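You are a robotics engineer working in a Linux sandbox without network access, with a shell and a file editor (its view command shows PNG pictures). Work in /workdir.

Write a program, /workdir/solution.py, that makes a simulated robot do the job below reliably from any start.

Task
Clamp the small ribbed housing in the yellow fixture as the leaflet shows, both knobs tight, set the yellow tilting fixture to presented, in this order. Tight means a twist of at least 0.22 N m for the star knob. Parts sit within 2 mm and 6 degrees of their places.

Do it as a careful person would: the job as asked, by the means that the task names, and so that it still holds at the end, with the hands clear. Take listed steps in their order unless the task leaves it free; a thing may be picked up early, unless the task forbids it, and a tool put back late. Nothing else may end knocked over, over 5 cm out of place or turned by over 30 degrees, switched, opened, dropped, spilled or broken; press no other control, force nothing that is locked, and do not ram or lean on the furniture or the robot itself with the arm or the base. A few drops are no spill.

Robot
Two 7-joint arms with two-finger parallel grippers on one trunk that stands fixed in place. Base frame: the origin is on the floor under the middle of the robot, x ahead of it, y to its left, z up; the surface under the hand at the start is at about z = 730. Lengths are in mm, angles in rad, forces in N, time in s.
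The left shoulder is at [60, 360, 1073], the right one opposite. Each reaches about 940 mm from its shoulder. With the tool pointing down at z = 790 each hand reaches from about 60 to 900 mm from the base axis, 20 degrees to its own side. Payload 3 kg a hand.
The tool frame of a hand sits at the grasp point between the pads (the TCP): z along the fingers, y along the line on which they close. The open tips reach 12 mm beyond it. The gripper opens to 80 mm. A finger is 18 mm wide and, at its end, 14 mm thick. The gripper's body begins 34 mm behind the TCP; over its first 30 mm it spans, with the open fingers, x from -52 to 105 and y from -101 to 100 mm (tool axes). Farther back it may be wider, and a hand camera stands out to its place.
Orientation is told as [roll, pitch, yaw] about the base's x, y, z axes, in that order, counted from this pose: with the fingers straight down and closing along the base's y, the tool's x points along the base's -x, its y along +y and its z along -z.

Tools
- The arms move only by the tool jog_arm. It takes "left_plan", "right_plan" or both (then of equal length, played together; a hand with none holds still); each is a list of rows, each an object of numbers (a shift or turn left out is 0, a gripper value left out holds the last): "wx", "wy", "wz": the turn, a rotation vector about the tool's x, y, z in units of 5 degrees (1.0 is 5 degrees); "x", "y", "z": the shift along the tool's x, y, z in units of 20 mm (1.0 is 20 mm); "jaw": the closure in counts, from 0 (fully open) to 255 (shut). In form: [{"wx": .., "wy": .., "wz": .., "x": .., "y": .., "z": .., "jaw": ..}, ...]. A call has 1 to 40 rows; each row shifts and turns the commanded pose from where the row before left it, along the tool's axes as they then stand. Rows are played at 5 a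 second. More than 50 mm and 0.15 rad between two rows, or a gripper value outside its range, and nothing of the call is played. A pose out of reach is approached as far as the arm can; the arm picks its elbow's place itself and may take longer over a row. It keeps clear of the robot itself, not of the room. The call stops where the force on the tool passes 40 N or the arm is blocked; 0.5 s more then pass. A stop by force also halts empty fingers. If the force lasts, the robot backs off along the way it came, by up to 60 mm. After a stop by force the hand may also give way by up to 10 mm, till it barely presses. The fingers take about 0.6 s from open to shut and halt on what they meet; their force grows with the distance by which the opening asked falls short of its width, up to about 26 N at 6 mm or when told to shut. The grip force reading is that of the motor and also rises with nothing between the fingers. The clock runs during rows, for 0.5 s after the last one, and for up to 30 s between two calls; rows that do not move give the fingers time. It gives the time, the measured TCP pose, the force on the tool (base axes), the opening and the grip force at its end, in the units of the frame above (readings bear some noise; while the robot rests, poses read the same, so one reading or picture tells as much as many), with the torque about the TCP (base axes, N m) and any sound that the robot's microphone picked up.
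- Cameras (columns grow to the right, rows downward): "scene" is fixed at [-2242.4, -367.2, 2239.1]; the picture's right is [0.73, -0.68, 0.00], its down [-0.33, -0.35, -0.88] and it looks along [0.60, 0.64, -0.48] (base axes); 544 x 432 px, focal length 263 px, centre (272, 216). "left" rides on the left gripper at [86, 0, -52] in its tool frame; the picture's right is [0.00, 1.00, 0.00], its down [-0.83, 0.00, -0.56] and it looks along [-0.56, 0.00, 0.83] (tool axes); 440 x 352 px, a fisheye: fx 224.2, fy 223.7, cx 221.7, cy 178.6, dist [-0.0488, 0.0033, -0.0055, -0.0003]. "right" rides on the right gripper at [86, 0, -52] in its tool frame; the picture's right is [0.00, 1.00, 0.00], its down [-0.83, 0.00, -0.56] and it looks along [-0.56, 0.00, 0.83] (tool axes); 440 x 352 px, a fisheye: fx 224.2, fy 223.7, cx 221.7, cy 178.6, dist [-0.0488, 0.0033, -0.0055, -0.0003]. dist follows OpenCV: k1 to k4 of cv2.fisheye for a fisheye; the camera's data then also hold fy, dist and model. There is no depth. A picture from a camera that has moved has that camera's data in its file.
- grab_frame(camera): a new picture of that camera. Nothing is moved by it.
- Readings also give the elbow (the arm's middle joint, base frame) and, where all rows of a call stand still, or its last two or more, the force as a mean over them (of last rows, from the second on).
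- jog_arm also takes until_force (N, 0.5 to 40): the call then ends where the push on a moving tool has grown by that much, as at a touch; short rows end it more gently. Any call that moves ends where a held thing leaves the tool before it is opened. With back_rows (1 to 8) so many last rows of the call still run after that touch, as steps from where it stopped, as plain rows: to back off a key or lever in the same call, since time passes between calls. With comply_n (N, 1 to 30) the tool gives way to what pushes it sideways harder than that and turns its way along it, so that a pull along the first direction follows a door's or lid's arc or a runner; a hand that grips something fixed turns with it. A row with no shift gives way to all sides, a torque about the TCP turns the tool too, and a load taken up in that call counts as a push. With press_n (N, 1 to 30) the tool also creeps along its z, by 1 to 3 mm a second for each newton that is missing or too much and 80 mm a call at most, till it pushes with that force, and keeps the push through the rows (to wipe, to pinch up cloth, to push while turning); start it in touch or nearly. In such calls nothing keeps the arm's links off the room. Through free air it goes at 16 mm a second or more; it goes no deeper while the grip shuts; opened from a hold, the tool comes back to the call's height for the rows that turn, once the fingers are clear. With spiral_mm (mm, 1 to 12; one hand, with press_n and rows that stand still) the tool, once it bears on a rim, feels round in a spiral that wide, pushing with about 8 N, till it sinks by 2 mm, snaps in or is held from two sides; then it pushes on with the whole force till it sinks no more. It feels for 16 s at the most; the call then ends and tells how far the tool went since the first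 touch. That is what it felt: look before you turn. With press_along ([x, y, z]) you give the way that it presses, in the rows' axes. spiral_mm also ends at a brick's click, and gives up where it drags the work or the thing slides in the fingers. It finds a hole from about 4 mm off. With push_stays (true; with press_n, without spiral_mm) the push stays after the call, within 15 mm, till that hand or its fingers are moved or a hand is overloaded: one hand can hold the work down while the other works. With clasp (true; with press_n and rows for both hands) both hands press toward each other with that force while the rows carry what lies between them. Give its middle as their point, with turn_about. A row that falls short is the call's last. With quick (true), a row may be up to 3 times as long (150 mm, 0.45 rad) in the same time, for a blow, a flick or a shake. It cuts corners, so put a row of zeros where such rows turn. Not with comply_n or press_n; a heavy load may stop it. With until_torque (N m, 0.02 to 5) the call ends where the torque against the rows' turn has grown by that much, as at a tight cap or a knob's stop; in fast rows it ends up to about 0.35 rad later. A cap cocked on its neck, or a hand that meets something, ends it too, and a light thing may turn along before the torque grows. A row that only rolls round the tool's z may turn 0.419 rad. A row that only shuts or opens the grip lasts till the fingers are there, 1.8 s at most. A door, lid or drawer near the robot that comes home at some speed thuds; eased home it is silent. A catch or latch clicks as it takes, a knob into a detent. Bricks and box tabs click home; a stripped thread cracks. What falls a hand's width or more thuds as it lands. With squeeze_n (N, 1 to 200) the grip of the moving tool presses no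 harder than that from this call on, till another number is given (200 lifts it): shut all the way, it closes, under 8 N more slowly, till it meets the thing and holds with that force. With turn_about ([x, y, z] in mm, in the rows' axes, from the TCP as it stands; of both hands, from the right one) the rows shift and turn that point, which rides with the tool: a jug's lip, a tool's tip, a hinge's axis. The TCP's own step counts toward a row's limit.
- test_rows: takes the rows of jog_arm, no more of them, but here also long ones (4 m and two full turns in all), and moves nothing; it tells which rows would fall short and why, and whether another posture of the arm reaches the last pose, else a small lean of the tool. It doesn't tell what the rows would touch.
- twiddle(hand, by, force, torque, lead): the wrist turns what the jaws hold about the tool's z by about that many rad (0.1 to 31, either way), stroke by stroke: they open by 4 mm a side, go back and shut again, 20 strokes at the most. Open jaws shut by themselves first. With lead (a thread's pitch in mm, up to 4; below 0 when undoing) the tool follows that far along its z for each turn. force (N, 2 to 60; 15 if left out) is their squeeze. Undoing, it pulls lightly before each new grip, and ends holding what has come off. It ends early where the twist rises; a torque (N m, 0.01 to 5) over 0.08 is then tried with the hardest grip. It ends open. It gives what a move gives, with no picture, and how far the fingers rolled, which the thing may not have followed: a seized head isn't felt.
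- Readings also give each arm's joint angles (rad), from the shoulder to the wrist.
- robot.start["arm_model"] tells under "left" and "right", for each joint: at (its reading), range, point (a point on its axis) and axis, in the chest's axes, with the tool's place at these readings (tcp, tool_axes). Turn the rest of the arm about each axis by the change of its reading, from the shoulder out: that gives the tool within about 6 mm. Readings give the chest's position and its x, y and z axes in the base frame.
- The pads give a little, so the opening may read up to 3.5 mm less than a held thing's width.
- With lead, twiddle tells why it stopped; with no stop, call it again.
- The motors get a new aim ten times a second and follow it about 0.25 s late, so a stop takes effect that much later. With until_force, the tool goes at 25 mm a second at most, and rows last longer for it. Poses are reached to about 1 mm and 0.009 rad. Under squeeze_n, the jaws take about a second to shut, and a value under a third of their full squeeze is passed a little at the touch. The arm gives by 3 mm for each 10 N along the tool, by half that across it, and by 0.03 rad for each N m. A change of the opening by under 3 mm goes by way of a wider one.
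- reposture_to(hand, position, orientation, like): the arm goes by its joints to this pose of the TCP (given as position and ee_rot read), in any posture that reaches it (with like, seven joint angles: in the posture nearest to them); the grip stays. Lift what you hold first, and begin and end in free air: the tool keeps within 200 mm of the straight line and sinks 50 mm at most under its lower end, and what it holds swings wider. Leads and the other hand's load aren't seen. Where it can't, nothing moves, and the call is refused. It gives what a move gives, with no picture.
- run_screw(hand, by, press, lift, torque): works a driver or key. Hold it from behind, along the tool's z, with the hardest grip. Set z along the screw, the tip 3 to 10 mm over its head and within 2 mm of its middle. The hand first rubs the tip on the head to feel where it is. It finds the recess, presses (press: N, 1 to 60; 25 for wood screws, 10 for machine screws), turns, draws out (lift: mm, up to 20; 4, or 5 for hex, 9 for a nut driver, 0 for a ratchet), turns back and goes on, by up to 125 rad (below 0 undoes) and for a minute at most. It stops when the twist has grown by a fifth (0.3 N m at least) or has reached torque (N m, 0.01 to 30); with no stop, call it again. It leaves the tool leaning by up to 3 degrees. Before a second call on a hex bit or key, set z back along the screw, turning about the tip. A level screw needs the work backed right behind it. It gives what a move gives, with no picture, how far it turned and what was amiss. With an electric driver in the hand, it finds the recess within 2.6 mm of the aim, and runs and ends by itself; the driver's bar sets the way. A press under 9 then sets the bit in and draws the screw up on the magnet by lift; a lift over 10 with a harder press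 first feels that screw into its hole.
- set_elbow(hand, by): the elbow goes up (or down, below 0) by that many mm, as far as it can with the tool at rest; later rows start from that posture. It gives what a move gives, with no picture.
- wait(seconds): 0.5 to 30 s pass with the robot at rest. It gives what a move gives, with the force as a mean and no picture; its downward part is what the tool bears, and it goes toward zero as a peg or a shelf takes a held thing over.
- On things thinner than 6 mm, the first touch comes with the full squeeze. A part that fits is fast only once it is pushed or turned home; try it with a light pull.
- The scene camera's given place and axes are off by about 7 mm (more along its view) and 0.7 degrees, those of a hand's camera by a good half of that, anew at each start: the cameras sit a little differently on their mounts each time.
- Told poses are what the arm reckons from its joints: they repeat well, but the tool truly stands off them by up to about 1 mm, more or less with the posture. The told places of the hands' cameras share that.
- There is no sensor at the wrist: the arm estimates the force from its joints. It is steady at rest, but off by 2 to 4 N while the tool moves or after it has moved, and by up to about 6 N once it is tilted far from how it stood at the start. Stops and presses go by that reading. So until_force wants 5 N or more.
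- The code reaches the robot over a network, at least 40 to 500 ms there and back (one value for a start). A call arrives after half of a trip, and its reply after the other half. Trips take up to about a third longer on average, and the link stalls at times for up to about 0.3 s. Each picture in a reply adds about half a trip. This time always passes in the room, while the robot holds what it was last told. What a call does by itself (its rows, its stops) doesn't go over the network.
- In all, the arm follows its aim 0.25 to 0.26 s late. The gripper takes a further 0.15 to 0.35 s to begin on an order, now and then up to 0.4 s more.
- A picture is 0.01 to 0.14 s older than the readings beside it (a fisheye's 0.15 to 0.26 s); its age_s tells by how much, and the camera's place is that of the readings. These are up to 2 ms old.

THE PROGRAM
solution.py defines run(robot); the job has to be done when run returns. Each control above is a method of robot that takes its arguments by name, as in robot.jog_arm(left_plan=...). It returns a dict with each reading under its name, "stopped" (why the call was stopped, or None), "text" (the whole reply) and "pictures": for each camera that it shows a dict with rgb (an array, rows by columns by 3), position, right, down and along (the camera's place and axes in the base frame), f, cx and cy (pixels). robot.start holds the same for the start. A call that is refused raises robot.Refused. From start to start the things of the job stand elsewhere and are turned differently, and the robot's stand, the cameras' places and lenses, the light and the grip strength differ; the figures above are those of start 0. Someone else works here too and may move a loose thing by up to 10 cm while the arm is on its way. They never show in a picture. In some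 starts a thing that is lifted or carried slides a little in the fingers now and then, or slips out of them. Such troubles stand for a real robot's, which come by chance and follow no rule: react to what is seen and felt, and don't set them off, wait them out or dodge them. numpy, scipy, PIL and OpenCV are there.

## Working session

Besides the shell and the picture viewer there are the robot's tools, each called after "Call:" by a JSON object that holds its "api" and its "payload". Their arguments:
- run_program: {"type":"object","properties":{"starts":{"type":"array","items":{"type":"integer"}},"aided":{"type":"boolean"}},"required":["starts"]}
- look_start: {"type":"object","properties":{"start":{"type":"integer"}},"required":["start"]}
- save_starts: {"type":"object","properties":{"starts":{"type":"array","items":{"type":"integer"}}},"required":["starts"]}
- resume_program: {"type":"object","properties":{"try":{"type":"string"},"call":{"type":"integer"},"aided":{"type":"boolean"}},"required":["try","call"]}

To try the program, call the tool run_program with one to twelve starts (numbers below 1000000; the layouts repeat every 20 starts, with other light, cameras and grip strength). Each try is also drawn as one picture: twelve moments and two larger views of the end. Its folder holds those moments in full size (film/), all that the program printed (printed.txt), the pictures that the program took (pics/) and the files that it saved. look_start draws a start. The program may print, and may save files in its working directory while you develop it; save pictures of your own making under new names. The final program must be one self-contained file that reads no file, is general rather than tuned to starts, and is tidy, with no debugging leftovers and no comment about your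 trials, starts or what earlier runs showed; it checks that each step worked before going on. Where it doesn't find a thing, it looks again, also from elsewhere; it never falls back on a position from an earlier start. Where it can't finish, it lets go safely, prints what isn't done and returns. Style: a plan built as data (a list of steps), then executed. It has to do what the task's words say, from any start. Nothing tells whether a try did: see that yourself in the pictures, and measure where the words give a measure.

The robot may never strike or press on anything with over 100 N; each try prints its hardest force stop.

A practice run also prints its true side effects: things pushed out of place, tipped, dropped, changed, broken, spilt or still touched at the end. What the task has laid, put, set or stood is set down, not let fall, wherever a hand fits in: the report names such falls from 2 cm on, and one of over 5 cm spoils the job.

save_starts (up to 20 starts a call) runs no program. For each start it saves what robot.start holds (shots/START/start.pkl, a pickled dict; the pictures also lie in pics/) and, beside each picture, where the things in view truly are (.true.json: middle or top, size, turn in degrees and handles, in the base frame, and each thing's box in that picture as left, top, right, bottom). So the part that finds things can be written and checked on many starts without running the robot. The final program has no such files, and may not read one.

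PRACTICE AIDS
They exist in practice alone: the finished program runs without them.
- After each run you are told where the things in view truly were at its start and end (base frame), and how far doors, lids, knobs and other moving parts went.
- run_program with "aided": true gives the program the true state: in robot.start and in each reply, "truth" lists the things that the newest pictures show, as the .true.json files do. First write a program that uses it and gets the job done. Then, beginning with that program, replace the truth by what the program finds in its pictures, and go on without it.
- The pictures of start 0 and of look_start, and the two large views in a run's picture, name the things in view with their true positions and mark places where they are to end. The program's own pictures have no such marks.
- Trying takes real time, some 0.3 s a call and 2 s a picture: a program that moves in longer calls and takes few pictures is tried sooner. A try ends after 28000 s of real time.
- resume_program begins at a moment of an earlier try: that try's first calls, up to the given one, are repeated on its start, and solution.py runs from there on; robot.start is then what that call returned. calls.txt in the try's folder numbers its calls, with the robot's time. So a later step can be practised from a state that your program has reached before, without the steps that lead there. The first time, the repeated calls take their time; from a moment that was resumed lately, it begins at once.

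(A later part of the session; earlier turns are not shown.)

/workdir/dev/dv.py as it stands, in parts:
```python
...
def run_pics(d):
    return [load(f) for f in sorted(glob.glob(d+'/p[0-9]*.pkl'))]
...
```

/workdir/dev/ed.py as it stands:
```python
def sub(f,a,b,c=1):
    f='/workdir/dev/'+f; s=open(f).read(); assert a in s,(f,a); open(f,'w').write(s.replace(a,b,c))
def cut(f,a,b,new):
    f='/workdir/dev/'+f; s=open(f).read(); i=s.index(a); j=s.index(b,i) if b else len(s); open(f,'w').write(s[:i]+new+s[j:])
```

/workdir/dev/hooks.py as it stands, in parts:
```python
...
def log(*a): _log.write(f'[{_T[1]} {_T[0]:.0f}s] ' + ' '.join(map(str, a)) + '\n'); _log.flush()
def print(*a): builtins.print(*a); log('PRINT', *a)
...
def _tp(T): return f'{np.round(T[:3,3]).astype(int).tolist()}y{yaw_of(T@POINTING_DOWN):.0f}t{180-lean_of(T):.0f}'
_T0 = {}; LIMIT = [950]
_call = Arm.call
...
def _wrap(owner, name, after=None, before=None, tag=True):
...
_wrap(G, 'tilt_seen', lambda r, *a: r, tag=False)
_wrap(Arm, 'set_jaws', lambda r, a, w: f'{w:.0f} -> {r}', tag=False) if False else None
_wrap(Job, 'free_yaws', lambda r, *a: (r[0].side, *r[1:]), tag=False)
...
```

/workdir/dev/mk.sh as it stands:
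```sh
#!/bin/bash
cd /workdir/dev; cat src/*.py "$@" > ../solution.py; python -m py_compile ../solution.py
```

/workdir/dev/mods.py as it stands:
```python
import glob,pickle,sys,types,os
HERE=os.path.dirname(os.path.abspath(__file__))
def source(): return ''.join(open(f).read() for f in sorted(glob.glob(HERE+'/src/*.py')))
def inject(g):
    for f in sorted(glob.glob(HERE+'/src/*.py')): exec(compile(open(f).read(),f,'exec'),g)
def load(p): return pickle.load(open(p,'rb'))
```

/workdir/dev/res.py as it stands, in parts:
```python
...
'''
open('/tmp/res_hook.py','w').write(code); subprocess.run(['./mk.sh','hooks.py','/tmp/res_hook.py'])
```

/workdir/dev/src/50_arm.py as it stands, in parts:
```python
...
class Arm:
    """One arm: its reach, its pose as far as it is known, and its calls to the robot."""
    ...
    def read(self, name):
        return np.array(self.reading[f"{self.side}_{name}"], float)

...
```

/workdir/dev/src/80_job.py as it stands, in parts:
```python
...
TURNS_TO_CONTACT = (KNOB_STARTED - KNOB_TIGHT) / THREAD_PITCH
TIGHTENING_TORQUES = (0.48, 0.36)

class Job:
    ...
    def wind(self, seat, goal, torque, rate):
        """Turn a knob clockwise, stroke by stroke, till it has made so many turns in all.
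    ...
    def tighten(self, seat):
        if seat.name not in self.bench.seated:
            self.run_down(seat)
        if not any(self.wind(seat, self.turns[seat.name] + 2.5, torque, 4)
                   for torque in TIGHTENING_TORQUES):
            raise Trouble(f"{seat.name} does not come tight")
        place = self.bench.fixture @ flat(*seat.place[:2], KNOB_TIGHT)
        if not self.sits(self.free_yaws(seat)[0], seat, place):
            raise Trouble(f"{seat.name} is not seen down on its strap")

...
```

```bash
cd /workdir/dev; cat > t31.py <<'E'
from dv import *
import sys
for r in sys.argv[1:]:
    print(r)
    for i,p in enumerate(run_pics('../runs/'+r)):
        if p['tag'] in('run_down','tighten','sits','wind') and p['truth']:
            ks=sorted([t for t in p['truth'] if 'knob' in t['name'] and t['centre'][2]>800],key=lambda t:-t['centre'][1])
            if ks: print(i,p['tag'],round(p['t']),[(k['centre'][1],k['foot_top_z'][0],k['yaw']) for k in ks])
E
python t31.py 035_start51 035_start53 029_start41 029_start42 029_start43; cat ../runs/035_start53/calls.txt | sed -n 255,310p | tr '\n' ';'
```

```text
035_start51
43 sits 320 [(162.0, 851.0, -122.0)]
44 run_down 324 [(162.0, 851.0, -122.0)]
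49 sits 448 [(162.0, 845.0, 129.0), (2.0, 851.0, 75.0)]
50 run_down 457 [(162.0, 845.0, 129.0), (2.0, 851.0, 75.0)]
51 tighten 573 [(162.0, 845.0, 129.0), (2.0, 845.0, -40.0)]
52 sits 616 [(162.0, 845.0, 129.0), (2.0, 844.0, 15.0)]
53 tighten 620 [(162.0, 845.0, 129.0), (2.0, 844.0, 15.0)]
54 sits 659 [(162.0, 844.0, -157.0), (2.0, 844.0, 15.0)]
55 tighten 663 [(162.0, 844.0, -157.0), (2.0, 844.0, 15.0)]
56 sits 672 [(162.0, 844.0, -157.0), (2.0, 844.0, 15.0)]
035_start53
29 sits 217 [(162.0, 851.0, 120.0)]
30 run_down 222 [(162.0, 851.0, 120.0)]
35 sits 358 [(162.0, 845.0, 12.0), (2.0, 851.0, 15.0)]
36 run_down 369 [(162.0, 845.0, 12.0), (2.0, 851.0, 15.0)]
37 tighten 492 [(162.0, 845.0, 12.0), (2.0, 845.0, -94.0)]
38 sits 576 [(162.0, 845.0, 12.0), (2.0, 844.0, -30.0)]
39 tighten 581 [(162.0, 845.0, 12.0), (2.0, 844.0, -30.0)]
40 tighten 695 [(162.0, 844.0, 86.0), (2.0, 844.0, -30.0)]
41 sits 731 [(162.0, 844.0, 85.0), (2.0, 844.0, -30.0)]
42 tighten 736 [(162.0, 844.0, 85.0), (2.0, 844.0, -30.0)]
43 sits 784 [(162.0, 844.0, 85.0), (2.0, 844.0, -32.0)]
029_start41
34 run_down 292 [(112.0, 851.0, 149.0)]
40 run_down 444 [(112.0, 845.0, 40.0), (-48.0, 851.0, -106.0)]
41 tighten 575 [(112.0, 845.0, 40.0), (-48.0, 845.0, 140.0)]
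43 tighten 636 [(112.0, 845.0, 40.0), (-48.0, 844.0, -156.0)]
45 tighten 692 [(112.0, 844.0, 118.0), (-48.0, 844.0, -156.0)]
029_start42
37 run_down 307 [(62.0, 851.0, -44.0)]
43 run_down 451 [(62.0, 845.0, -153.0), (-98.0, 851.0, -45.0)]
44 tighten 577 [(62.0, 845.0, -153.0), (-98.0, 845.0, -156.0)]
45 tighten 722 [(62.0, 845.0, -153.0), (-98.0, 844.0, -100.0)]
47 tighten 738 [(62.0, 845.0, -153.0), (-98.0, 844.0, -100.0)]
49 tighten 800 [(62.0, 844.0, -78.0), (-98.0, 844.0, -100.0)]
029_start43
34 run_down 247 [(162.0, 851.0, -30.0)]
40 run_down 388 [(162.0, 845.0, -143.0), (2.0, 851.0, -165.0)]
41 tighten 507 [(162.0, 845.0, -143.0), (2.0, 845.0, 81.0)]
43 tighten 556 [(162.0, 845.0, -143.0), (2.0, 844.0, 147.0)]
45 tighten 600 [(162.0, 844.0, -65.0), (2.0, 844.0, 147.0)]
255 494.9 s jog_arm;256 496.4 s jog_arm;257 498.2 s jog_arm;258 506.6 s jog_arm;259 509.9 s jog_arm;260 511.7 s jog_arm;261 519.2 s jog_arm;262 522.4 s jog_arm;263 524.3 s jog_arm;264 535.2 s jog_arm;265 538.3 s jog_arm;266 540.1 s jog_arm;267 550.1 s jog_arm;268 553.4 s jog_arm;269 555.2 s jog_arm;270 566.0 s jog_arm;271 569.2 s jog_arm;272 571.0 s jog_arm;273 572.4 s jog_arm;274 574.3 s jog_arm;275 576.2 s jog_arm;276 576.5 s grab_frame;277 577.1 s test_rows;278 578.4 s jog_arm;279 580.7 s jog_arm;280 581.2 s grab_frame;281 583.6 s jog_arm;282 585.0 s jog_arm;283 587.1 s jog_arm;284 595.9 s jog_arm;285 600.2 s jog_arm;286 605.1 s jog_arm;287 606.9 s jog_arm;288 618.9 s jog_arm;289 623.2 s jog_arm;290 627.2 s jog_arm;291 629.0 s jog_arm;292 637.0 s jog_arm;293 639.6 s jog_arm;294 641.4 s jog_arm;295 644.3 s jog_arm;296 646.5 s jog_arm;297 648.8 s jog_arm;298 662.0 s jog_arm;299 666.3 s jog_arm;300 670.3 s jog_arm;301 672.1 s jog_arm;302 684.2 s jog_arm;303 685.9 s jog_arm;304 687.7 s jog_arm;305 688.1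 s test_rows;306 689.5 s jog_arm;307 694.9 s jog_arm;308 695.2 s grab_frame;309 697.8 s jog_arm;310 699.1 s jog_arm;
```

```bash
cd /workdir/dev; python - <<'E'
from ed import *
sub('src/80_job.py','TIGHTENING_TORQUES = (0.48, 0.36)','''# Torques to try in turn, each for so many turns at most; weak fingers slip before the first.
TIGHTENING = ((0.48, 1.6), (0.38, 0.8), (0.3, 0.8))''')
sub('src/80_job.py','''        if not any(self.wind(seat, self.turns[seat.name] + 2.5, torque, 4)
                   for torque in TIGHTENING_TORQUES):''','''        if not any(self.wind(seat, self.turns[seat.name] + turns, torque, 4)
                   for torque, turns in TIGHTENING):''')
sub('hooks.py',"""_wrap(Arm, 'set_jaws', lambda r, a, w: f'{w:.0f} -> {r}', tag=False) if False else None""","""_sj = Arm.set_jaws; _G = []
def _s(self, w):
    r = _sj(self, w)
    if w == 0 and TAG[0] not in ('run_down', 'tighten'): log('  grip', self.side, r, self.read('gripper_force'))
    return r
Arm.set_jaws = _s""")
sub('hooks.py','LIMIT = [950]','LIMIT = [1400]')
E
./mk.sh hooks.py
```

```text
(no output)
```

Call:
{"api": "run_program", "payload": {"starts": [60,67,69,70,72,55,76,58,59,74,66,68], "aided": true}}

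```text
start 60: the program ran to its end; ended at 781 s after 383 calls; force stops 0; side effects: none; picture: runs/036_start60/film.png
truly, at the start (base frame, mm): small ribbed housing middle [715.0, 102.0, 752.0], turned -96.0 degrees; clamp strap middle [579.0, 356.0, 735.0], turned 88.0 degrees; clamp strap middle [708.0, 335.0, 735.0], turned 11.0 degrees; star knob middle [645.0, -131.0, 740.0], turned 92.0 degrees; star knob middle [721.0, -4.0, 740.0], turned -70.0 degrees; yellow tilting fixture middle [581.0, 68.0, 795.0], turned to -0.0 degrees (shut 0.0, open 40.0); oil seal middle [538.0, -353.0, 736.0], turned -90.0 degrees; wide bore plug middle [623.0, -353.0, 738.0], turned -90.0 degrees
truly, at the end (base frame, mm): small ribbed housing middle [569.0, 82.0, 809.0], turned -90.0 degrees; clamp strap middle [552.0, 3.0, 830.0], turned 89.0 degrees; clamp strap middle [551.0, 163.0, 829.0], turned -90.0 degrees; star knob middle [542.0, 162.0, 841.0], turned -28.0 degrees; star knob middle [542.0, 2.0, 841.0], turned -58.0 degrees; yellow tilting fixture middle [583.0, 68.0, 798.0], turned to 40.0 degrees (shut 0.0, open 40.0); oil seal middle [538.0, -353.0, 736.0], turned -90.0 degrees; wide bore plug middle [623.0, -353.0, 738.0], turned -90.0 degrees
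truly, parts that move: yellow tilting fixture turns from 0 (shut) to 40 (open) degrees: -0 at the start, -0 to 40 on the way, 40 at the end
  trouble: something slipped from the left hand
Done: the housing is clamped and the fixture is presented.

start 67: the program ran to its end; ended at 667 s after 346 calls; force stops 0; side effects: none; picture: runs/036_start67/film.png
truly, at the start (base frame, mm): small ribbed housing middle [605.0, 391.0, 752.0], turned -53.0 degrees; clamp strap middle [738.0, 368.0, 735.0], turned 125.0 degrees; clamp strap middle [785.0, 134.0, 735.0], turned 90.0 degrees; star knob middle [760.0, -102.0, 740.0], turned -10.0 degrees; star knob middle [379.0, 48.0, 740.0], turned 46.0 degrees; yellow tilting fixture middle [631.0, 68.0, 795.0], turned to -0.0 degrees (shut 0.0, open 40.0)
truly, at the end (base frame, mm): small ribbed housing middle [619.0, 82.0, 809.0], turned -90.0 degrees; clamp strap middle [601.0, 161.0, 829.0], turned 90.0 degrees; clamp strap middle [602.0, 2.0, 829.0], turned 90.0 degrees; star knob middle [592.0, 2.0, 841.0], turned 62.0 degrees; star knob middle [592.0, 162.0, 841.0], turned -176.0 degrees; yellow tilting fixture middle [633.0, 68.0, 798.0], turned to 40.0 degrees (shut 0.0, open 40.0); oil seal middle [588.0, -353.0, 736.0], turned -90.0 degrees; wide bore plug middle [673.0, -353.0, 738.0], turned -90.0 degrees
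truly, parts that move: yellow tilting fixture turns from 0 (shut) to 40 (open) degrees: -0 at the start, -0 to 40 on the way, 40 at the end
Done: the housing is clamped and the fixture is presented.

start 69: the program ran to its end; ended at 644 s after 338 calls; force stops 0; side effects: none; picture: runs/036_start69/film.png
truly, at the start (base frame, mm): small ribbed housing middle [735.0, 403.0, 752.0], turned 69.0 degrees; clamp strap middle [742.0, 165.0, 735.0], turned -57.0 degrees; clamp strap middle [508.0, 286.0, 735.0], turned 152.0 degrees; star knob middle [659.0, -132.0, 740.0], turned -21.0 degrees; star knob middle [494.0, -17.0, 740.0], turned 52.0 degrees; yellow tilting fixture middle [631.0, 68.0, 795.0], turned to -0.0 degrees (shut 0.0, open 40.0); wide bore plug middle [673.0, -353.0, 738.0], turned -90.0 degrees; oil seal middle [588.0, -353.0, 736.0], turned -90.0 degrees
truly, at the end (base frame, mm): small ribbed housing middle [619.0, 82.0, 809.0], turned -90.0 degrees; clamp strap middle [602.0, 2.0, 830.0], turned -91.0 degrees; clamp strap middle [602.0, 162.0, 829.0], turned 90.0 degrees; star knob middle [592.0, 2.0, 841.0], turned 161.0 degrees; star knob middle [592.0, 162.0, 841.0], turned 1.0 degrees; yellow tilting fixture middle [633.0, 68.0, 798.0], turned to 40.0 degrees (shut 0.0, open 40.0); oil seal middle [588.0, -353.0, 736.0], turned -90.0 degrees
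truly, parts that move: yellow tilting fixture turns from 0 (shut) to 40 (open) degrees: -0 at the start, -0 to 40 on the way, 40 at the end
Done: the housing is clamped and the fixture is presented.

start 70: the program ran to its end; ended at 646 s after 336 calls; force stops 0; side effects: none; picture: runs/036_start70/film.png
truly, at the start (base frame, mm): small ribbed housing middle [680.0, 494.0, 752.0], turned 38.0 degrees; clamp strap middle [765.0, 319.0, 735.0], turned 70.0 degrees; clamp strap middle [482.0, 269.0, 735.0], turned -67.0 degrees; star knob middle [719.0, 47.0, 740.0], turned 149.0 degrees; star knob middle [517.0, 32.0, 740.0], turned 33.0 degrees; yellow tilting fixture middle [631.0, 218.0, 795.0], turned to -0.0 degrees (shut 0.0, open 40.0); oil seal middle [588.0, -203.0, 736.0], turned -90.0 degrees
truly, at the end (base frame, mm): small ribbed housing middle [619.0, 232.0, 809.0], turned -90.0 degrees; clamp strap middle [602.0, 152.0, 830.0], turned 90.0 degrees; clamp strap middle [601.0, 313.0, 829.0], turned 89.0 degrees; star knob middle [592.0, 152.0, 841.0], turned -102.0 degrees; star knob middle [592.0, 312.0, 841.0], turned 101.0 degrees; yellow tilting fixture middle [633.0, 218.0, 798.0], turned to 40.0 degrees (shut 0.0, open 40.0)
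truly, parts that move: yellow tilting fixture turns from 0 (shut) to 40 (open) degrees: -0 at the start, -0 to 40 on the way, 40 at the end
Done: the housing is clamped and the fixture is presented.

start 72: the program ran to its end; ended at 1033 s after 459 calls; force stops 0; side effects: none; picture: runs/036_start72/film.png
truly, at the start (base frame, mm): small ribbed housing middle [562.0, 107.0, 752.0], turned -150.0 degrees; clamp strap middle [820.0, 294.0, 735.0], turned -157.0 degrees; clamp strap middle [853.0, 31.0, 735.0], turned 58.0 degrees; star knob middle [657.0, -275.0, 740.0], turned 104.0 degrees; star knob middle [795.0, -155.0, 740.0], turned 71.0 degrees; yellow tilting fixture middle [731.0, 68.0, 795.0], turned to -0.0 degrees (shut 0.0, open 40.0)
truly, at the end (base frame, mm): small ribbed housing middle [728.0, 82.0, 812.0], turned -90.0 degrees; clamp strap middle [728.0, 162.0, 839.0], turned 91.0 degrees; clamp strap middle [728.0, 1.0, 839.0], turned 89.0 degrees; star knob middle [728.0, 2.0, 854.0], turned 79.0 degrees; star knob middle [728.0, 162.0, 854.0], turned -17.0 degrees; yellow tilting fixture middle [731.0, 68.0, 795.0], turned to -0.0 degrees (shut 0.0, open 40.0)
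truly, parts that move: yellow tilting fixture turns from 0 (shut) to 40 (open) degrees: -0 at the start, -0 to 0.2 on the way, -0 at the end
  trouble: the left hand met something on its way down
  trouble: the right arm finds no way to its goal
  trouble: the right arm finds no way to its goal
  trouble: the right arm finds no way to its goal
  trouble: the right arm finds no way to its goal
  trouble: the right arm finds no way to its goal
  trouble: the right arm finds no way to its goal
Not done: tilt the fixture to presented; take the hands away

start 55: the program ran to its end; ended at 806 s after 371 calls; force stops 1, the hardest at 40 N; side effects: none; picture: runs/036_start55/film.png
truly, at the start (base frame, mm): small ribbed housing middle [562.0, 200.0, 752.0], turned 67.0 degrees; clamp strap middle [497.0, 17.0, 735.0], turned 16.0 degrees; clamp strap middle [735.0, 312.0, 735.0], turned -118.0 degrees; star knob middle [830.0, -131.0, 740.0], turned -82.0 degrees; star knob middle [820.0, 57.0, 740.0], turned -51.0 degrees; yellow tilting fixture middle [681.0, -32.0, 795.0], turned to -0.0 degrees (shut 0.0, open 40.0)
truly, at the end (base frame, mm): small ribbed housing middle [678.0, -18.0, 812.0], turned -91.0 degrees; clamp strap middle [679.0, 62.0, 839.0], turned -90.0 degrees; clamp strap middle [678.0, -99.0, 839.0], turned 89.0 degrees; star knob middle [798.0, -152.0, 740.0], turned -93.0 degrees; star knob middle [678.0, 62.0, 855.0], turned 9.0 degrees; yellow tilting fixture middle [681.0, -32.0, 795.0], turned to 0.1 degrees (shut 0.0, open 40.0); oil seal middle [638.0, -453.0, 736.0], turned -90.0 degrees
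truly, parts that move: yellow tilting fixture turns from 0 (shut) to 40 (open) degrees: -0 at the start, -0 to 0.3 on the way, 0.1 at the end
  trouble: the right arm was stopped: stopped in row 3 (right hand): the force on the tool passed its limit at 40 N (the readings are from after the stop); the commanded pose is now the measured one
  trouble: the right knob has not come to its seat
  trouble: the right knob has not come to its seat
  trouble: the right knob has not come to its seat
  trouble: the right knob has not come to its seat
  trouble: the right knob has not come to its seat
Not done: put on the right knob; run the right knob down; tighten the right knob; tighten the left knob; try the right knob again; tilt the fixture to presented; take the hands away

start 76: the program ran to its end; ended at 497 s after 234 calls; force stops 0; side effects: none; picture: runs/036_start76/film.png
truly, at the start (base frame, mm): small ribbed housing middle [502.0, 148.0, 752.0], turned 162.0 degrees; clamp strap middle [779.0, 298.0, 735.0], turned 142.0 degrees; clamp strap middle [845.0, 10.0, 735.0], turned -105.0 degrees; star knob middle [837.0, -74.0, 740.0], turned -80.0 degrees; star knob middle [723.0, -308.0, 740.0], turned 169.0 degrees; yellow tilting fixture middle [731.0, -82.0, 795.0], turned to -0.0 degrees (shut 0.0, open 40.0); oil seal middle [688.0, -503.0, 736.0], turned -90.0 degrees
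truly, at the end (base frame, mm): small ribbed housing middle [728.0, -68.0, 812.0], turned -90.0 degrees; clamp strap middle [729.0, 12.0, 839.0], turned 91.0 degrees; clamp strap middle [847.0, 8.0, 735.0], turned -103.0 degrees; star knob middle [837.0, -74.0, 740.0], turned -80.0 degrees; star knob middle [723.0, -308.0, 740.0], turned 169.0 degrees; yellow tilting fixture middle [731.0, -82.0, 795.0], turned to -0.0 degrees (shut 0.0, open 40.0)
truly, parts that move: yellow tilting fixture turns from 0 (shut) to 40 (open) degrees: -0 at the start, -0 to -0 on the way, -0 at the end
  trouble: the left fingertip misses the strap
  trouble: the left hand met something on its way down
  trouble: the left fingertip misses the strap
  trouble: the left fingertip misses the strap
  trouble: the left fingertip misses the strap
  trouble: the left fingertip misses the strap
Not done: lay the right strap; put on the left knob; run the left knob down; put on the right knob; run the right knob down; tighten the right knob; tighten the left knob; try the right knob again; tilt the fixture to presented; take the hands away

start 58: the program ran to its end; ended at 740 s after 344 calls; force stops 0; side effects: none; picture: runs/036_start58/film.png
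truly, at the start (base frame, mm): small ribbed housing middle [413.0, 165.0, 752.0], turned 7.0 degrees; clamp strap middle [733.0, 224.0, 735.0], turned 75.0 degrees; clamp strap middle [622.0, 277.0, 735.0], turned 47.0 degrees; star knob middle [742.0, 46.0, 740.0], turned -44.0 degrees; star knob middle [594.0, -238.0, 740.0], turned -50.0 degrees; yellow tilting fixture middle [631.0, 18.0, 795.0], turned to -0.0 degrees (shut 0.0, open 40.0)
truly, at the end (base frame, mm): small ribbed housing middle [619.0, 32.0, 809.0], turned -90.0 degrees; clamp strap middle [602.0, -48.0, 830.0], turned -91.0 degrees; clamp strap middle [602.0, 112.0, 829.0], turned -91.0 degrees; star knob middle [592.0, -48.0, 841.0], turned 25.0 degrees; star knob middle [592.0, 112.0, 841.0], turned -108.0 degrees; yellow tilting fixture middle [633.0, 18.0, 798.0], turned to 40.0 degrees (shut 0.0, open 40.0); oil seal middle [588.0, -403.0, 736.0], turned -90.0 degrees; wide bore plug middle [673.0, -403.0, 738.0], turned -90.0 degrees
truly, parts that move: yellow tilting fixture turns from 0 (shut) to 40 (open) degrees: -0 at the start, -0 to 40 on the way, 40 at the end
Done: the housing is clamped and the fixture is presented.

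start 59: the program ran to its end; ended at 729 s after 365 calls; force stops 0; side effects: none; picture: runs/036_start59/film.png
truly, at the start (base frame, mm): small ribbed housing middle [739.0, -24.0, 752.0], turned -64.0 degrees; clamp strap middle [406.0, 195.0, 735.0], turned -72.0 degrees; clamp strap middle [471.0, -37.0, 735.0], turned 169.0 degrees; star knob middle [469.0, -248.0, 740.0], turned -145.0 degrees; star knob middle [436.0, -176.0, 740.0], turned -151.0 degrees; yellow tilting fixture middle [631.0, -32.0, 795.0], turned to -0.0 degrees (shut 0.0, open 40.0); oil seal middle [588.0, -453.0, 736.0], turned -90.0 degrees; wide bore plug middle [673.0, -453.0, 738.0], turned -90.0 degrees
truly, at the end (base frame, mm): small ribbed housing middle [619.0, -18.0, 809.0], turned -90.0 degrees; clamp strap middle [602.0, 62.0, 829.0], turned -90.0 degrees; clamp strap middle [602.0, -98.0, 830.0], turned -91.0 degrees; star knob middle [592.0, -98.0, 841.0], turned -155.0 degrees; star knob middle [592.0, 62.0, 841.0], turned 17.0 degrees; yellow tilting fixture middle [633.0, -32.0, 798.0], turned to 40.0 degrees (shut 0.0, open 40.0); oil seal middle [588.0, -453.0, 736.0], turned -90.0 degrees; wide bore plug middle [673.0, -453.0, 738.0], turned -90.0 degrees
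truly, parts that move: yellow tilting fixture turns from 0 (shut) to 40 (open) degrees: -0 at the start, -0 to 40 on the way, 40 at the end
Done: the housing is clamped and the fixture is presented.

start 74: the program ran to its end; ended at 747 s after 367 calls; force stops 0; side effects: none; picture: runs/036_start74/film.png
truly, at the start (base frame, mm): small ribbed housing middle [803.0, 214.0, 752.0], turned 99.0 degrees; clamp strap middle [688.0, 372.0, 735.0], turned -129.0 degrees; clamp strap middle [831.0, 115.0, 735.0], turned -167.0 degrees; star knob middle [595.0, -178.0, 740.0], turned 141.0 degrees; star knob middle [469.0, 123.0, 740.0], turned -40.0 degrees; yellow tilting fixture middle [681.0, 68.0, 795.0], turned to -0.0 degrees (shut 0.0, open 40.0); oil seal middle [638.0, -353.0, 736.0], turned -90.0 degrees
truly, at the end (base frame, mm): small ribbed housing middle [669.0, 82.0, 809.0], turned -90.0 degrees; clamp strap middle [651.0, 162.0, 829.0], turned 89.0 degrees; clamp strap middle [652.0, 3.0, 829.0], turned 90.0 degrees; star knob middle [642.0, 2.0, 841.0], turned -152.0 degrees; star knob middle [642.0, 162.0, 841.0], turned 112.0 degrees; yellow tilting fixture middle [683.0, 68.0, 798.0], turned to 40.0 degrees (shut 0.0, open 40.0); oil seal middle [638.0, -353.0, 736.0], turned -90.0 degrees
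truly, parts that move: yellow tilting fixture turns from 0 (shut) to 40 (open) degrees: -0 at the start, -0 to 40 on the way, 40 at the end
Done: the housing is clamped and the fixture is presented.

start 66: the program ran to its end; ended at 624 s after 343 calls; force stops 0; side effects: none; picture: runs/036_start66/film.png
truly, at the start (base frame, mm): small ribbed housing middle [476.0, 304.0, 752.0], turned 157.0 degrees; clamp strap middle [757.0, 147.0, 735.0], turned -95.0 degrees; clamp strap middle [668.0, 285.0, 735.0], turned 61.0 degrees; star knob middle [633.0, -191.0, 740.0], turned 128.0 degrees; star knob middle [445.0, -93.0, 740.0], turned 47.0 degrees; yellow tilting fixture middle [631.0, 18.0, 795.0], turned to -0.0 degrees (shut 0.0, open 40.0); wide bore plug middle [673.0, -403.0, 738.0], turned -90.0 degrees; oil seal middle [588.0, -403.0, 736.0], turned -90.0 degrees
truly, at the end (base frame, mm): small ribbed housing middle [619.0, 32.0, 809.0], turned -90.0 degrees; clamp strap middle [602.0, -48.0, 830.0], turned -90.0 degrees; clamp strap middle [601.0, 112.0, 829.0], turned -91.0 degrees; star knob middle [592.0, -48.0, 841.0], turned 37.0 degrees; star knob middle [592.0, 112.0, 841.0], turned 23.0 degrees; yellow tilting fixture middle [633.0, 18.0, 798.0], turned to 39.9 degrees (shut 0.0, open 40.0); oil seal middle [588.0, -403.0, 736.0], turned -90.0 degrees; wide bore plug middle [673.0, -403.0, 738.0], turned -90.0 degrees
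truly, parts that move: yellow tilting fixture turns from 0 (shut) to 40 (open) degrees: -0 at the start, -0 to 39.9 on the way, 39.9 at the end
Done: the housing is clamped and the fixture is presented.

start 68: the program ran to its end; ended at 769 s after 375 calls; force stops 0; side effects: none; picture: runs/036_start68/film.png
truly, at the start (base frame, mm): small ribbed housing middle [425.0, 142.0, 752.0], turned -97.0 degrees; clamp strap middle [755.0, 12.0, 735.0], turned -5.0 degrees; clamp strap middle [831.0, 312.0, 735.0], turned -164.0 degrees; star knob middle [637.0, -297.0, 740.0], turned -20.0 degrees; star knob middle [515.0, -216.0, 740.0], turned 116.0 degrees; yellow tilting fixture middle [631.0, -32.0, 795.0], turned to -0.0 degrees (shut 0.0, open 40.0); oil seal middle [588.0, -453.0, 736.0], turned -90.0 degrees; wide bore plug middle [673.0, -453.0, 738.0], turned -90.0 degrees
truly, at the end (base frame, mm): small ribbed housing middle [619.0, -18.0, 809.0], turned -90.0 degrees; clamp strap middle [602.0, 62.0, 830.0], turned 90.0 degrees; clamp strap middle [602.0, -99.0, 830.0], turned 91.0 degrees; star knob middle [592.0, 62.0, 841.0], turned -86.0 degrees; star knob middle [592.0, -98.0, 841.0], turned -14.0 degrees; yellow tilting fixture middle [633.0, -32.0, 798.0], turned to 39.6 degrees (shut 0.0, open 40.0); oil seal middle [588.0, -453.0, 736.0], turned -90.0 degrees; wide bore plug middle [673.0, -453.0, 738.0], turned -90.0 degrees
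truly, parts that move: yellow tilting fixture turns from 0 (shut) to 40 (open) degrees: -0 at the start, -0 to 39.9 on the way, 39.6 at the end
Done: the housing is clamped and the fixture is presented.
```

```bash
cd /workdir/runs; for s in 76 55; do echo == $s; grep -v "  pic" 036_start$s/log.txt | grep -v "fit_near\|fit_in_hand\| aim\| sits" | cut -c1-190 | sed -n '/install the right strap/,$p' | head -130; done
```

```text
== 76
[84 131s] install the right strap
[84 131s]   easiest_carry strap1 [845, 11, 730]y74 left [859, 23, 759]y-176t31 (0, 0, 0, False) open 0 -> drag [845, 107, 730]y74 cost 16.4 (14.0)
[84 131s] approach 
[86 147s]   grip left 0.0 30.5
[88 151s]   notice s[845, 9, 730]y75 k[838, -74, 730]y39 k[723, -307, 730]y49 
[88 151s] drag 
[89 155s]   feel left 0.0 
[90 157s]   feel left 0.0 
[90 157s] PRINT   trouble: the left fingertip misses the strap
[90 157s] recover 
[90 157s] look_for 
[98 171s] examine 
[98 171s]   strangers [[851.0, 9.0]] 
[107 186s]   identify ('strap1', '[846, 8, 730]y76') 
[107 186s] install the right strap
[107 186s]   easiest_carry strap1 [846, 8, 730]y76 left [857, 22, 759]y174t35 (0, 0, 0, False) open 0 -> drag [846, 104, 730]y76 cost 16.5 (13.9)
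[107 186s] approach 
[109 203s]   grip left 0.0 33.9
[112 211s]   notice s[845, 9, 730]y76 k[838, -75, 730]y40 k[723, -307, 730]y49 
[112 211s] drag 
[113 213s]   stop left  the arm was blocked (upper arm on [857.0, 23.0, 812.0] F [1.6 0.7 0.3] T [-0.24  0.2   0.01] w 0.0
[113 213s]   TEXT the left upper arm leant on something, up to 42 N
[113 213s]   TEXT hardest press of base, trunk or arm so far: 39 N
[113 213s]   TEXT stops so far: 1
[114 214s]   stop left  the arm was blocked (upper arm on [859.0, 24.0, 814.0] F [0.9 0.4 0. ] T [-0.24  0.12 -0.11] w 0.0
[114 214s]   TEXT the left upper arm leant on something, up to 40 N
[114 214s]   TEXT hardest press of base, trunk or arm so far: 39 N
[114 214s]   TEXT stops so far: 2
[115 215s]   stop left  the arm was blocked (upper arm on [860.0, 25.0, 815.0] F [ 1.5 -0.1  0.4] T [-0.22  0.23 -0.14] w 0.0
[115 215s]   TEXT the left upper arm leant on something, up to 41 N
[115 215s]   TEXT hardest press of base, trunk or arm so far: 39 N
[115 215s]   TEXT stops so far: 3
[115 215s]   feel left 51.0 
[115 215s] PRINT   trouble: the left hand met something on its way down
[115 215s] recover 
[115 215s] look_for 
[117 216s]   TEXT the left upper arm leant on something, up to 6 N
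[117 216s]   TEXT hardest press of base, trunk or arm so far: 39 N
[117 216s]   TEXT stops so far: 3
[118 218s]   TEXT hardest press of base, trunk or arm so far: 39 N
[118 218s]   TEXT stops so far: 3
[119 225s]   TEXT hardest press of base, trunk or arm so far: 39 N
[119 225s]   TEXT stops so far: 3
[122 229s]   TEXT hardest press of base, trunk or arm so far: 39 N
[122 229s]   TEXT stops so far: 3
[123 229s] examine 
[123 229s]   strangers [[853.0, 10.0]] 
[125 235s]   TEXT hardest press of base, trunk or arm so far: 39 N
[125 235s]   TEXT stops so far: 3
[128 236s]   TEXT hardest press of base, trunk or arm so far: 39 N
[128 236s]   TEXT stops so far: 3
[129 242s]   TEXT hardest press of base, trunk or arm so far: 39 N
[129 242s]   TEXT stops so far: 3
[130 244s]   TEXT hardest press of base, trunk or arm so far: 39 N
[130 244s]   TEXT stops so far: 3
[131 244s]   identify ('strap1', '[846, 8, 730]y76') 
[131 244s] install the right strap
[131 244s]   easiest_carry strap1 [846, 8, 730]y76 left [861, 24, 759]y-164t33 (0, 0, 0, False) open 0 -> drag [846, 104, 730]y76 cost 16.5 (14.7)
[131 244s] approach 
[133 260s]   TEXT hardest press of base, trunk or arm so far: 39 N
[133 260s]   TEXT stops so far: 3
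[134 262s]   TEXT hardest press of base, trunk or arm so far: 39 N
[134 262s]   TEXT stops so far: 3
[134 262s]   grip left 0.0 33.0
[135 269s]   TEXT hardest press of base, trunk or arm so far: 39 N
[135 269s]   TEXT stops so far: 3
[136 270s]   TEXT hardest press of base, trunk or arm so far: 39 N
[136 270s]   TEXT stops so far: 3
[137 270s]   notice s[845, 9, 730]y76 k[838, -74, 730]y40 k[723, -307, 730]y49 
[137 270s] drag 
[138 274s]   stop left  the arm was blocked (upper arm on [860.0, 22.0, 775.0] F [-0.4 -1.1 -0.3] T [-0.04  0.14  0.05] w 0.0
[138 274s]   TEXT the left upper arm leant on something, up to 39 N
[138 274s]   TEXT hardest press of base, trunk or arm so far: 39 N
[138 274s]   TEXT stops so far: 4
[139 276s]   stop left  the arm was blocked (upper arm on [860.0, 21.0, 772.0] F [ 0.8 -0.3 -0.1] T [-0.28  0.24 -0.09] w 0.0
[139 276s]   TEXT the left upper arm leant on something, up to 42 N
[139 276s]   TEXT hardest press of base, trunk or arm so far: 39 N
[139 276s]   TEXT stops so far: 5
[140 277s]   TEXT hardest press of base, trunk or arm so far: 39 N
[140 277s]   TEXT stops so far: 5
[140 277s]   feel left 0.0 
[141 278s]   TEXT hardest press of base, trunk or arm so far: 39 N
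[141 278s]   TEXT stops so far: 5
[141 278s]   feel left 0.0 
[141 278s] PRINT   trouble: the left fingertip misses the strap
[141 278s] recover 
[141 278s] look_for 
[143 280s]   TEXT hardest press of base, trunk or arm so far: 39 N
[143 280s]   TEXT stops so far: 5
[144 282s]   TEXT hardest press of base, trunk or arm so far: 39 N
[144 282s]   TEXT stops so far: 5
[145 289s]   TEXT hardest press of base, trunk or arm so far: 39 N
[145 289s]   TEXT stops so far: 5
[148 293s]   TEXT hardest press of base, trunk or arm so far: 39 N
[148 293s]   TEXT stops so far: 5
[149 293s] examine 
[149 293s]   strangers [[853.0, 10.0]] 
[151 298s]   TEXT hardest press of base, trunk or arm so far: 39 N
[151 298s]   TEXT stops so far: 5
[154 300s]   TEXT hardest press of base, trunk or arm so far: 39 N
[154 300s]   TEXT stops so far: 5
[155 306s]   TEXT hardest press of base, trunk or arm so far: 39 N
[155 306s]   TEXT stops so far: 5
[156 307s]   TEXT hardest press of base, trunk or arm so far: 39 N
[156 307s]   TEXT stops so far: 5
[157 307s]   identify ('strap1', '[846, 9, 730]y76') 
[157 307s] install the right strap
[157 307s]   easiest_carry strap1 [846, 9, 730]y76 left [862, 26, 759]y-158t32 (0, 0, 0, False) open 0 -> drag [846, 105, 730]y76 cost 16.5 (15.0)
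[157 307s] approach 
[159 324s]   TEXT hardest press of base, trunk or arm so far: 39 N
[159 324s]   TEXT stops so far: 5
[160 326s]   TEXT hardest press of base, trunk or arm so far: 39 N
[160 326s]   TEXT stops so far: 5
[160 326s]   grip left 0.0 32.8
[161 332s]   TEXT hardest press of base, trunk or arm so far: 39 N
[161 332s]   TEXT stops so far: 5
[162 334s]   TEXT hardest press of base, trunk or arm so far: 39 N
[162 334s]   TEXT stops so far: 5
[163 334s]   notice s[846, 8, 730]y76 k[838, -73, 730]y40 k[723, -307, 730]y49 
[163 334s] drag 
[164 337s]   TEXT hardest press of base, trunk or arm so far: 39 N
[164 337s]   TEXT stops so far: 5
[164 337s]   feel left 0.0 
[165 339s]   TEXT hardest press of base, trunk or arm so far: 39 N
[165 339s]   TEXT stops so far: 5
[165 339s]   feel left 0.0 
[165 339s] PRINT   trouble: the left fingertip misses the strap
[165 339s] recover 
[165 339s] look_for 
[167 340s]   TEXT hardest press of base, trunk or arm so far: 39 N
== 55
[82 141s] install the right strap
[82 141s]   easiest_carry strap1 [736, 315, 730]y62 left [736, 315, 744]y62t0 (0, 0, 22, True) open 46 -> seat [678, -97, 834]y-90 cost 0.4 
[82 141s] approach 
[86 149s]   notice s[735, 314, 730]y62 k[821, 57, 730]y10 k[831, -131, 730]y37 
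[86 149s] take 
[88 154s]   feel left 0.0 
[89 156s]   grip left 21.6 22.2
[90 158s] insert 
[102 175s]   stop left  the force on the tool changed by  [678.0, -99.0, 848.0] F [-0.8 -1.   1.2] T [ 0.33 -0.08 -0.24] w 21.6
[103 176s]   stop left  the force on the tool changed by  [678.0, -98.0, 848.0] F [-0.1  0.4  3. ] T [ 0.11  0.05 -0.17] w 21.6
[103 176s]   feel left 5.6 
[106 180s] install the left knob
[106 180s]   easiest_carry knob2 [821, 57, 730]y10 left [820, 58, 752]y160t15 (0, 150, 34, True) open 58 -> seat [678, 63, 851]y-180 cost 1.8 
[106 180s] approach 
[110 187s]   notice k[821, 58, 730]y10 k[831, -131, 730]y37 
[110 187s] take 
[112 192s]   feel left 0.0 
[113 193s]   grip left 32.8 21.8
[114 195s] insert 
[126 213s]   stop left  the force on the tool changed by  [678.0, 62.0, 874.0] F [0.2 0.7 2.2] T [ 0.09 -0.07  0.  ] w 32.8
[127 214s]   stop left  the force on the tool changed by  [678.0, 62.0, 874.0] F [0.8 0.4 1.6] T [0.17 0.03 0.01] w 32.8
[127 214s]   feel left 4.0 
[130 218s] run_down the left knob
[130 218s] install the left knob
[130 218s]   free_yaws ('left', np.float64(-177.5), np.float64(32.5)) 
[135 226s]   feel left 0.0 
[167 317s]   wind False turns 5.30 (5.3, 0.35, 20) 
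[167 317s] install the right knob
[167 317s]   easiest_carry knob2 [831, -131, 730]y37 right [842, -123, 771]y131t48 (0, 0, 0, False) open 0 -> drag [799, -187, 730]y37 cost 15.9 (15.8)
[167 317s] approach 
[171 340s]   grip right 0.0 17.3
[174 348s]   notice  
[174 348s] look_for 
[182 362s] examine 
[182 362s]   strangers [[835.0, -129.0], [991.0, -193.0], [871.0, -131.0]] 
[195 383s]   identify ('knob2', '[831, -132, 730]y37') (3.3)
[195 383s]   easiest_carry knob2 [831, -132, 730]y37 right [838, -121, 771]y131t49 (0, 0, 0, False) open 0 -> drag [799, -187, 730]y37 cost 15.9 (18.7)
[195 383s] approach 
[197 407s]   grip right 0.0 16.9
[199 411s]   notice  
[199 411s] look_for 
[207 426s] examine 
[207 426s]   strangers [[835.0, -130.0], [991.0, -198.0], [871.0, -130.0]] 
[220 446s]   identify ('knob2', '[831, -132, 730]y37') (3.2)
[220 446s]   easiest_carry knob2 [831, -132, 730]y37 right [839, -122, 771]y32t42 (0, 0, 0, False) open 0 -> drag [799, -188, 730]y37 cost 15.9 (15.0)
[220 446s] approach 
[223 468s]   grip right 0.0 17.2
[226 476s]   notice k[831, -131, 730]y37 
[226 476s] drag 
[227 479s]   feel left 0.0 
[228 481s]   stop right  the force on the tool changed by  [841.0, -121.0, 772.0] F [-0.2 -1.4  0.7] T [-0.02 -0.15 -0.14] w 0.0
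[229 483s]   stop right  the force on the tool changed by  [841.0, -122.0, 772.0] F [-1.3 -1.9  0.2] T [ 0.13 -0.28 -0.18] w 0.0
[229 483s]   feel left 6.5 
[231 488s] look_for 
[238 498s] examine 
[238 498s]   strangers [[802.0, -153.0], [984.0, -197.0], [950.0, -181.0]] 
[250 519s]   identify ('knob2', '[800, -153, 730]y29') (2.9)
[250 519s]   easiest_carry knob2 [800, -153, 730]y29 right [800, -154, 752]y-61t20 (0, 270, 34, True) open 58 -> seat [678, -97, 851]y135 cost 7.7 (5.9)
[250 519s] approach 
[256 542s]   notice k[799, -152, 730]y28 
[256 542s]   easiest_carry knob2 [799, -152, 730]y28 right [800, -154, 752]y-72t25 (0, 260, 34, True) open 58 -> seat [678, -97, 851]y150 cost 8.3 (5.9)
[256 542s] approach 
[261 553s]   notice k[799, -152, 730]y27 
[261 553s]   easiest_carry knob2 [799, -152, 730]y27 right [799, -155, 751]y-83t37 (0, 250, 34, True) open 58 -> seat [678, -97, 851]y-180 cost 8.9 (6.0)
[261 553s] approach 
[266 564s]   notice k[799, -152, 730]y30 
[266 564s]   easiest_carry knob2 [799, -152, 730]y30 right [800, -154, 752]y-60t20 (0, 270, 34, True) open 58 -> seat [678, -97, 851]y135 cost 7.5 (6.2)
[266 564s] approach 
[271 576s]   notice k[799, -152, 730]y28 
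[271 576s]   easiest_carry knob2 [799, -152, 730]y28 right [799, -155, 751]y-82t37 (0, 250, 34, True) open 58 -> seat [678, -97, 851]y-180 cost 9.0 (6.4)
[271 576s] approach 
[275 589s]   stop right  the force on the tool passed its  [794.0, -161.0, 824.0] F [-0.1 -0.3 -2.1] T [ 0.1  -0.12 -0.13] w 58.0
[275 589s]   TEXT stops so far: 1, the hardest at 40 N
[276 590s]   TEXT stops so far: 1, the hardest at 40 N
[276 590s] PRINT   trouble: the right arm was stopped: stopped in row 3 (right hand): the force on the tool passed its limit at 40 N (the readings are from after the stop); the commanded pos
[276 590s] recover 
[276 590s] install the right knob
[276 590s]   easiest_carry knob2 [799, -152, 730]y28 right [799, -154, 752]y108t25 (0, 80, 34, True) open 58 -> seat [678, -97, 851]y-60 cost 11.4 (5.9)
[276 590s] approach 
[278 598s]   TEXT stops so far: 1, the hardest at 40 N
[279 605s]   TEXT stops so far: 1, the hardest at 40 N
[280 606s]   TEXT stops so far: 1, the hardest at 40 N
[281 606s]   notice  
[281 606s] look_for 
[283 609s]   TEXT stops so far: 1, the hardest at 40 N
[284 610s]   TEXT stops so far: 1, the hardest at 40 N
[285 615s]   TEXT stops so far: 1, the hardest at 40 N
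[288 619s]   TEXT stops so far: 1, the hardest at 40 N
[289 619s] examine 
[289 619s]   strangers [[801.0, -154.0], [979.0, -196.0], [945.0, -182.0]] 
[291 626s]   TEXT stops so far: 1, the hardest at 40 N
[294 631s]   TEXT stops so far: 1, the hardest at 40 N
[295 633s]   TEXT stops so far: 1, the hardest at 40 N
[298 635s]   TEXT stops so far: 1, the hardest at 40 N
[299 639s]   TEXT stops so far: 1, the hardest at 40 N
[300 641s]   TEXT stops so far: 1, the hardest at 40 N
[301 641s]   identify ('knob2', '[800, -153, 730]y27') (2.8)
[301 641s]   easiest_carry knob2 [800, -153, 730]y27 right [801, -154, 752]y-63t20 (0, 270, 34, True) open 58 -> seat [678, -97, 851]y135 cost 8.8 (5.9)
[301 641s] approach 
[303 652s]   TEXT stops so far: 1, the hardest at 40 N
[304 653s]   TEXT stops so far: 1, the hardest at 40 N
[305 661s]   TEXT stops so far: 1, the hardest at 40 N
[306 663s]   TEXT stops so far: 1, the hardest at 40 N
[307 663s]   notice k[799, -152, 730]y27 
[307 663s]   easiest_carry knob2 [799, -152, 730]y27 right [800, -154, 752]y-63t25 (0, 270, 34, True) open 58 -> seat [678, -97, 851]y135 cost 10.4 (5.8)
[307 663s] approach 
[309 671s]   TEXT stops so far: 1, the hardest at 40 N
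[310 672s]   TEXT stops so far: 1, the hardest at 40 N
[311 674s]   TEXT stops so far: 1, the hardest at 40 N
[312 674s]   notice k[799, -152, 730]y28 
[312 674s]   easiest_carry knob2 [799, -152, 730]y28 right [799, -154, 752]y108t25 (0, 80, 34, True) open 58 -> seat [678, -97, 851]y-60 cost 11.3 (5.7)
[312 674s] approach 
[314 682s]   TEXT stops so far: 1, the hardest at 40 N
[315 688s]   TEXT stops so far: 1, the hardest at 40 N
[316 689s]   TEXT stops so far: 1, the hardest at 40 N
[317 689s]   notice  
[317 689s] look_for 
[319 692s]   TEXT stops so far: 1, the hardest at 40 N
[320 694s]   TEXT stops so far: 1, the hardest at 40 N
[321 698s]   TEXT stops so far: 1, the hardest at 40 N
[324 702s]   TEXT stops so far: 1, the hardest at 40 N
[325 702s] examine 
[325 702s]   strangers [[801.0, -154.0], [981.0, -196.0], [803.0, -118.0]] 
[327 709s]   TEXT stops so far: 1, the hardest at 40 N
[330 714s]   TEXT stops so far: 1, the hardest at 40 N
[331 716s]   TEXT stops so far: 1, the hardest at 40 N
[334 718s]   TEXT stops so far: 1, the hardest at 40 N
[335 722s]   TEXT stops so far: 1, the hardest at 40 N
[336 724s]   TEXT stops so far: 1, the hardest at 40 N
[337 724s]   identify ('knob2', '[799, -153, 730]y27') (2.7)
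```

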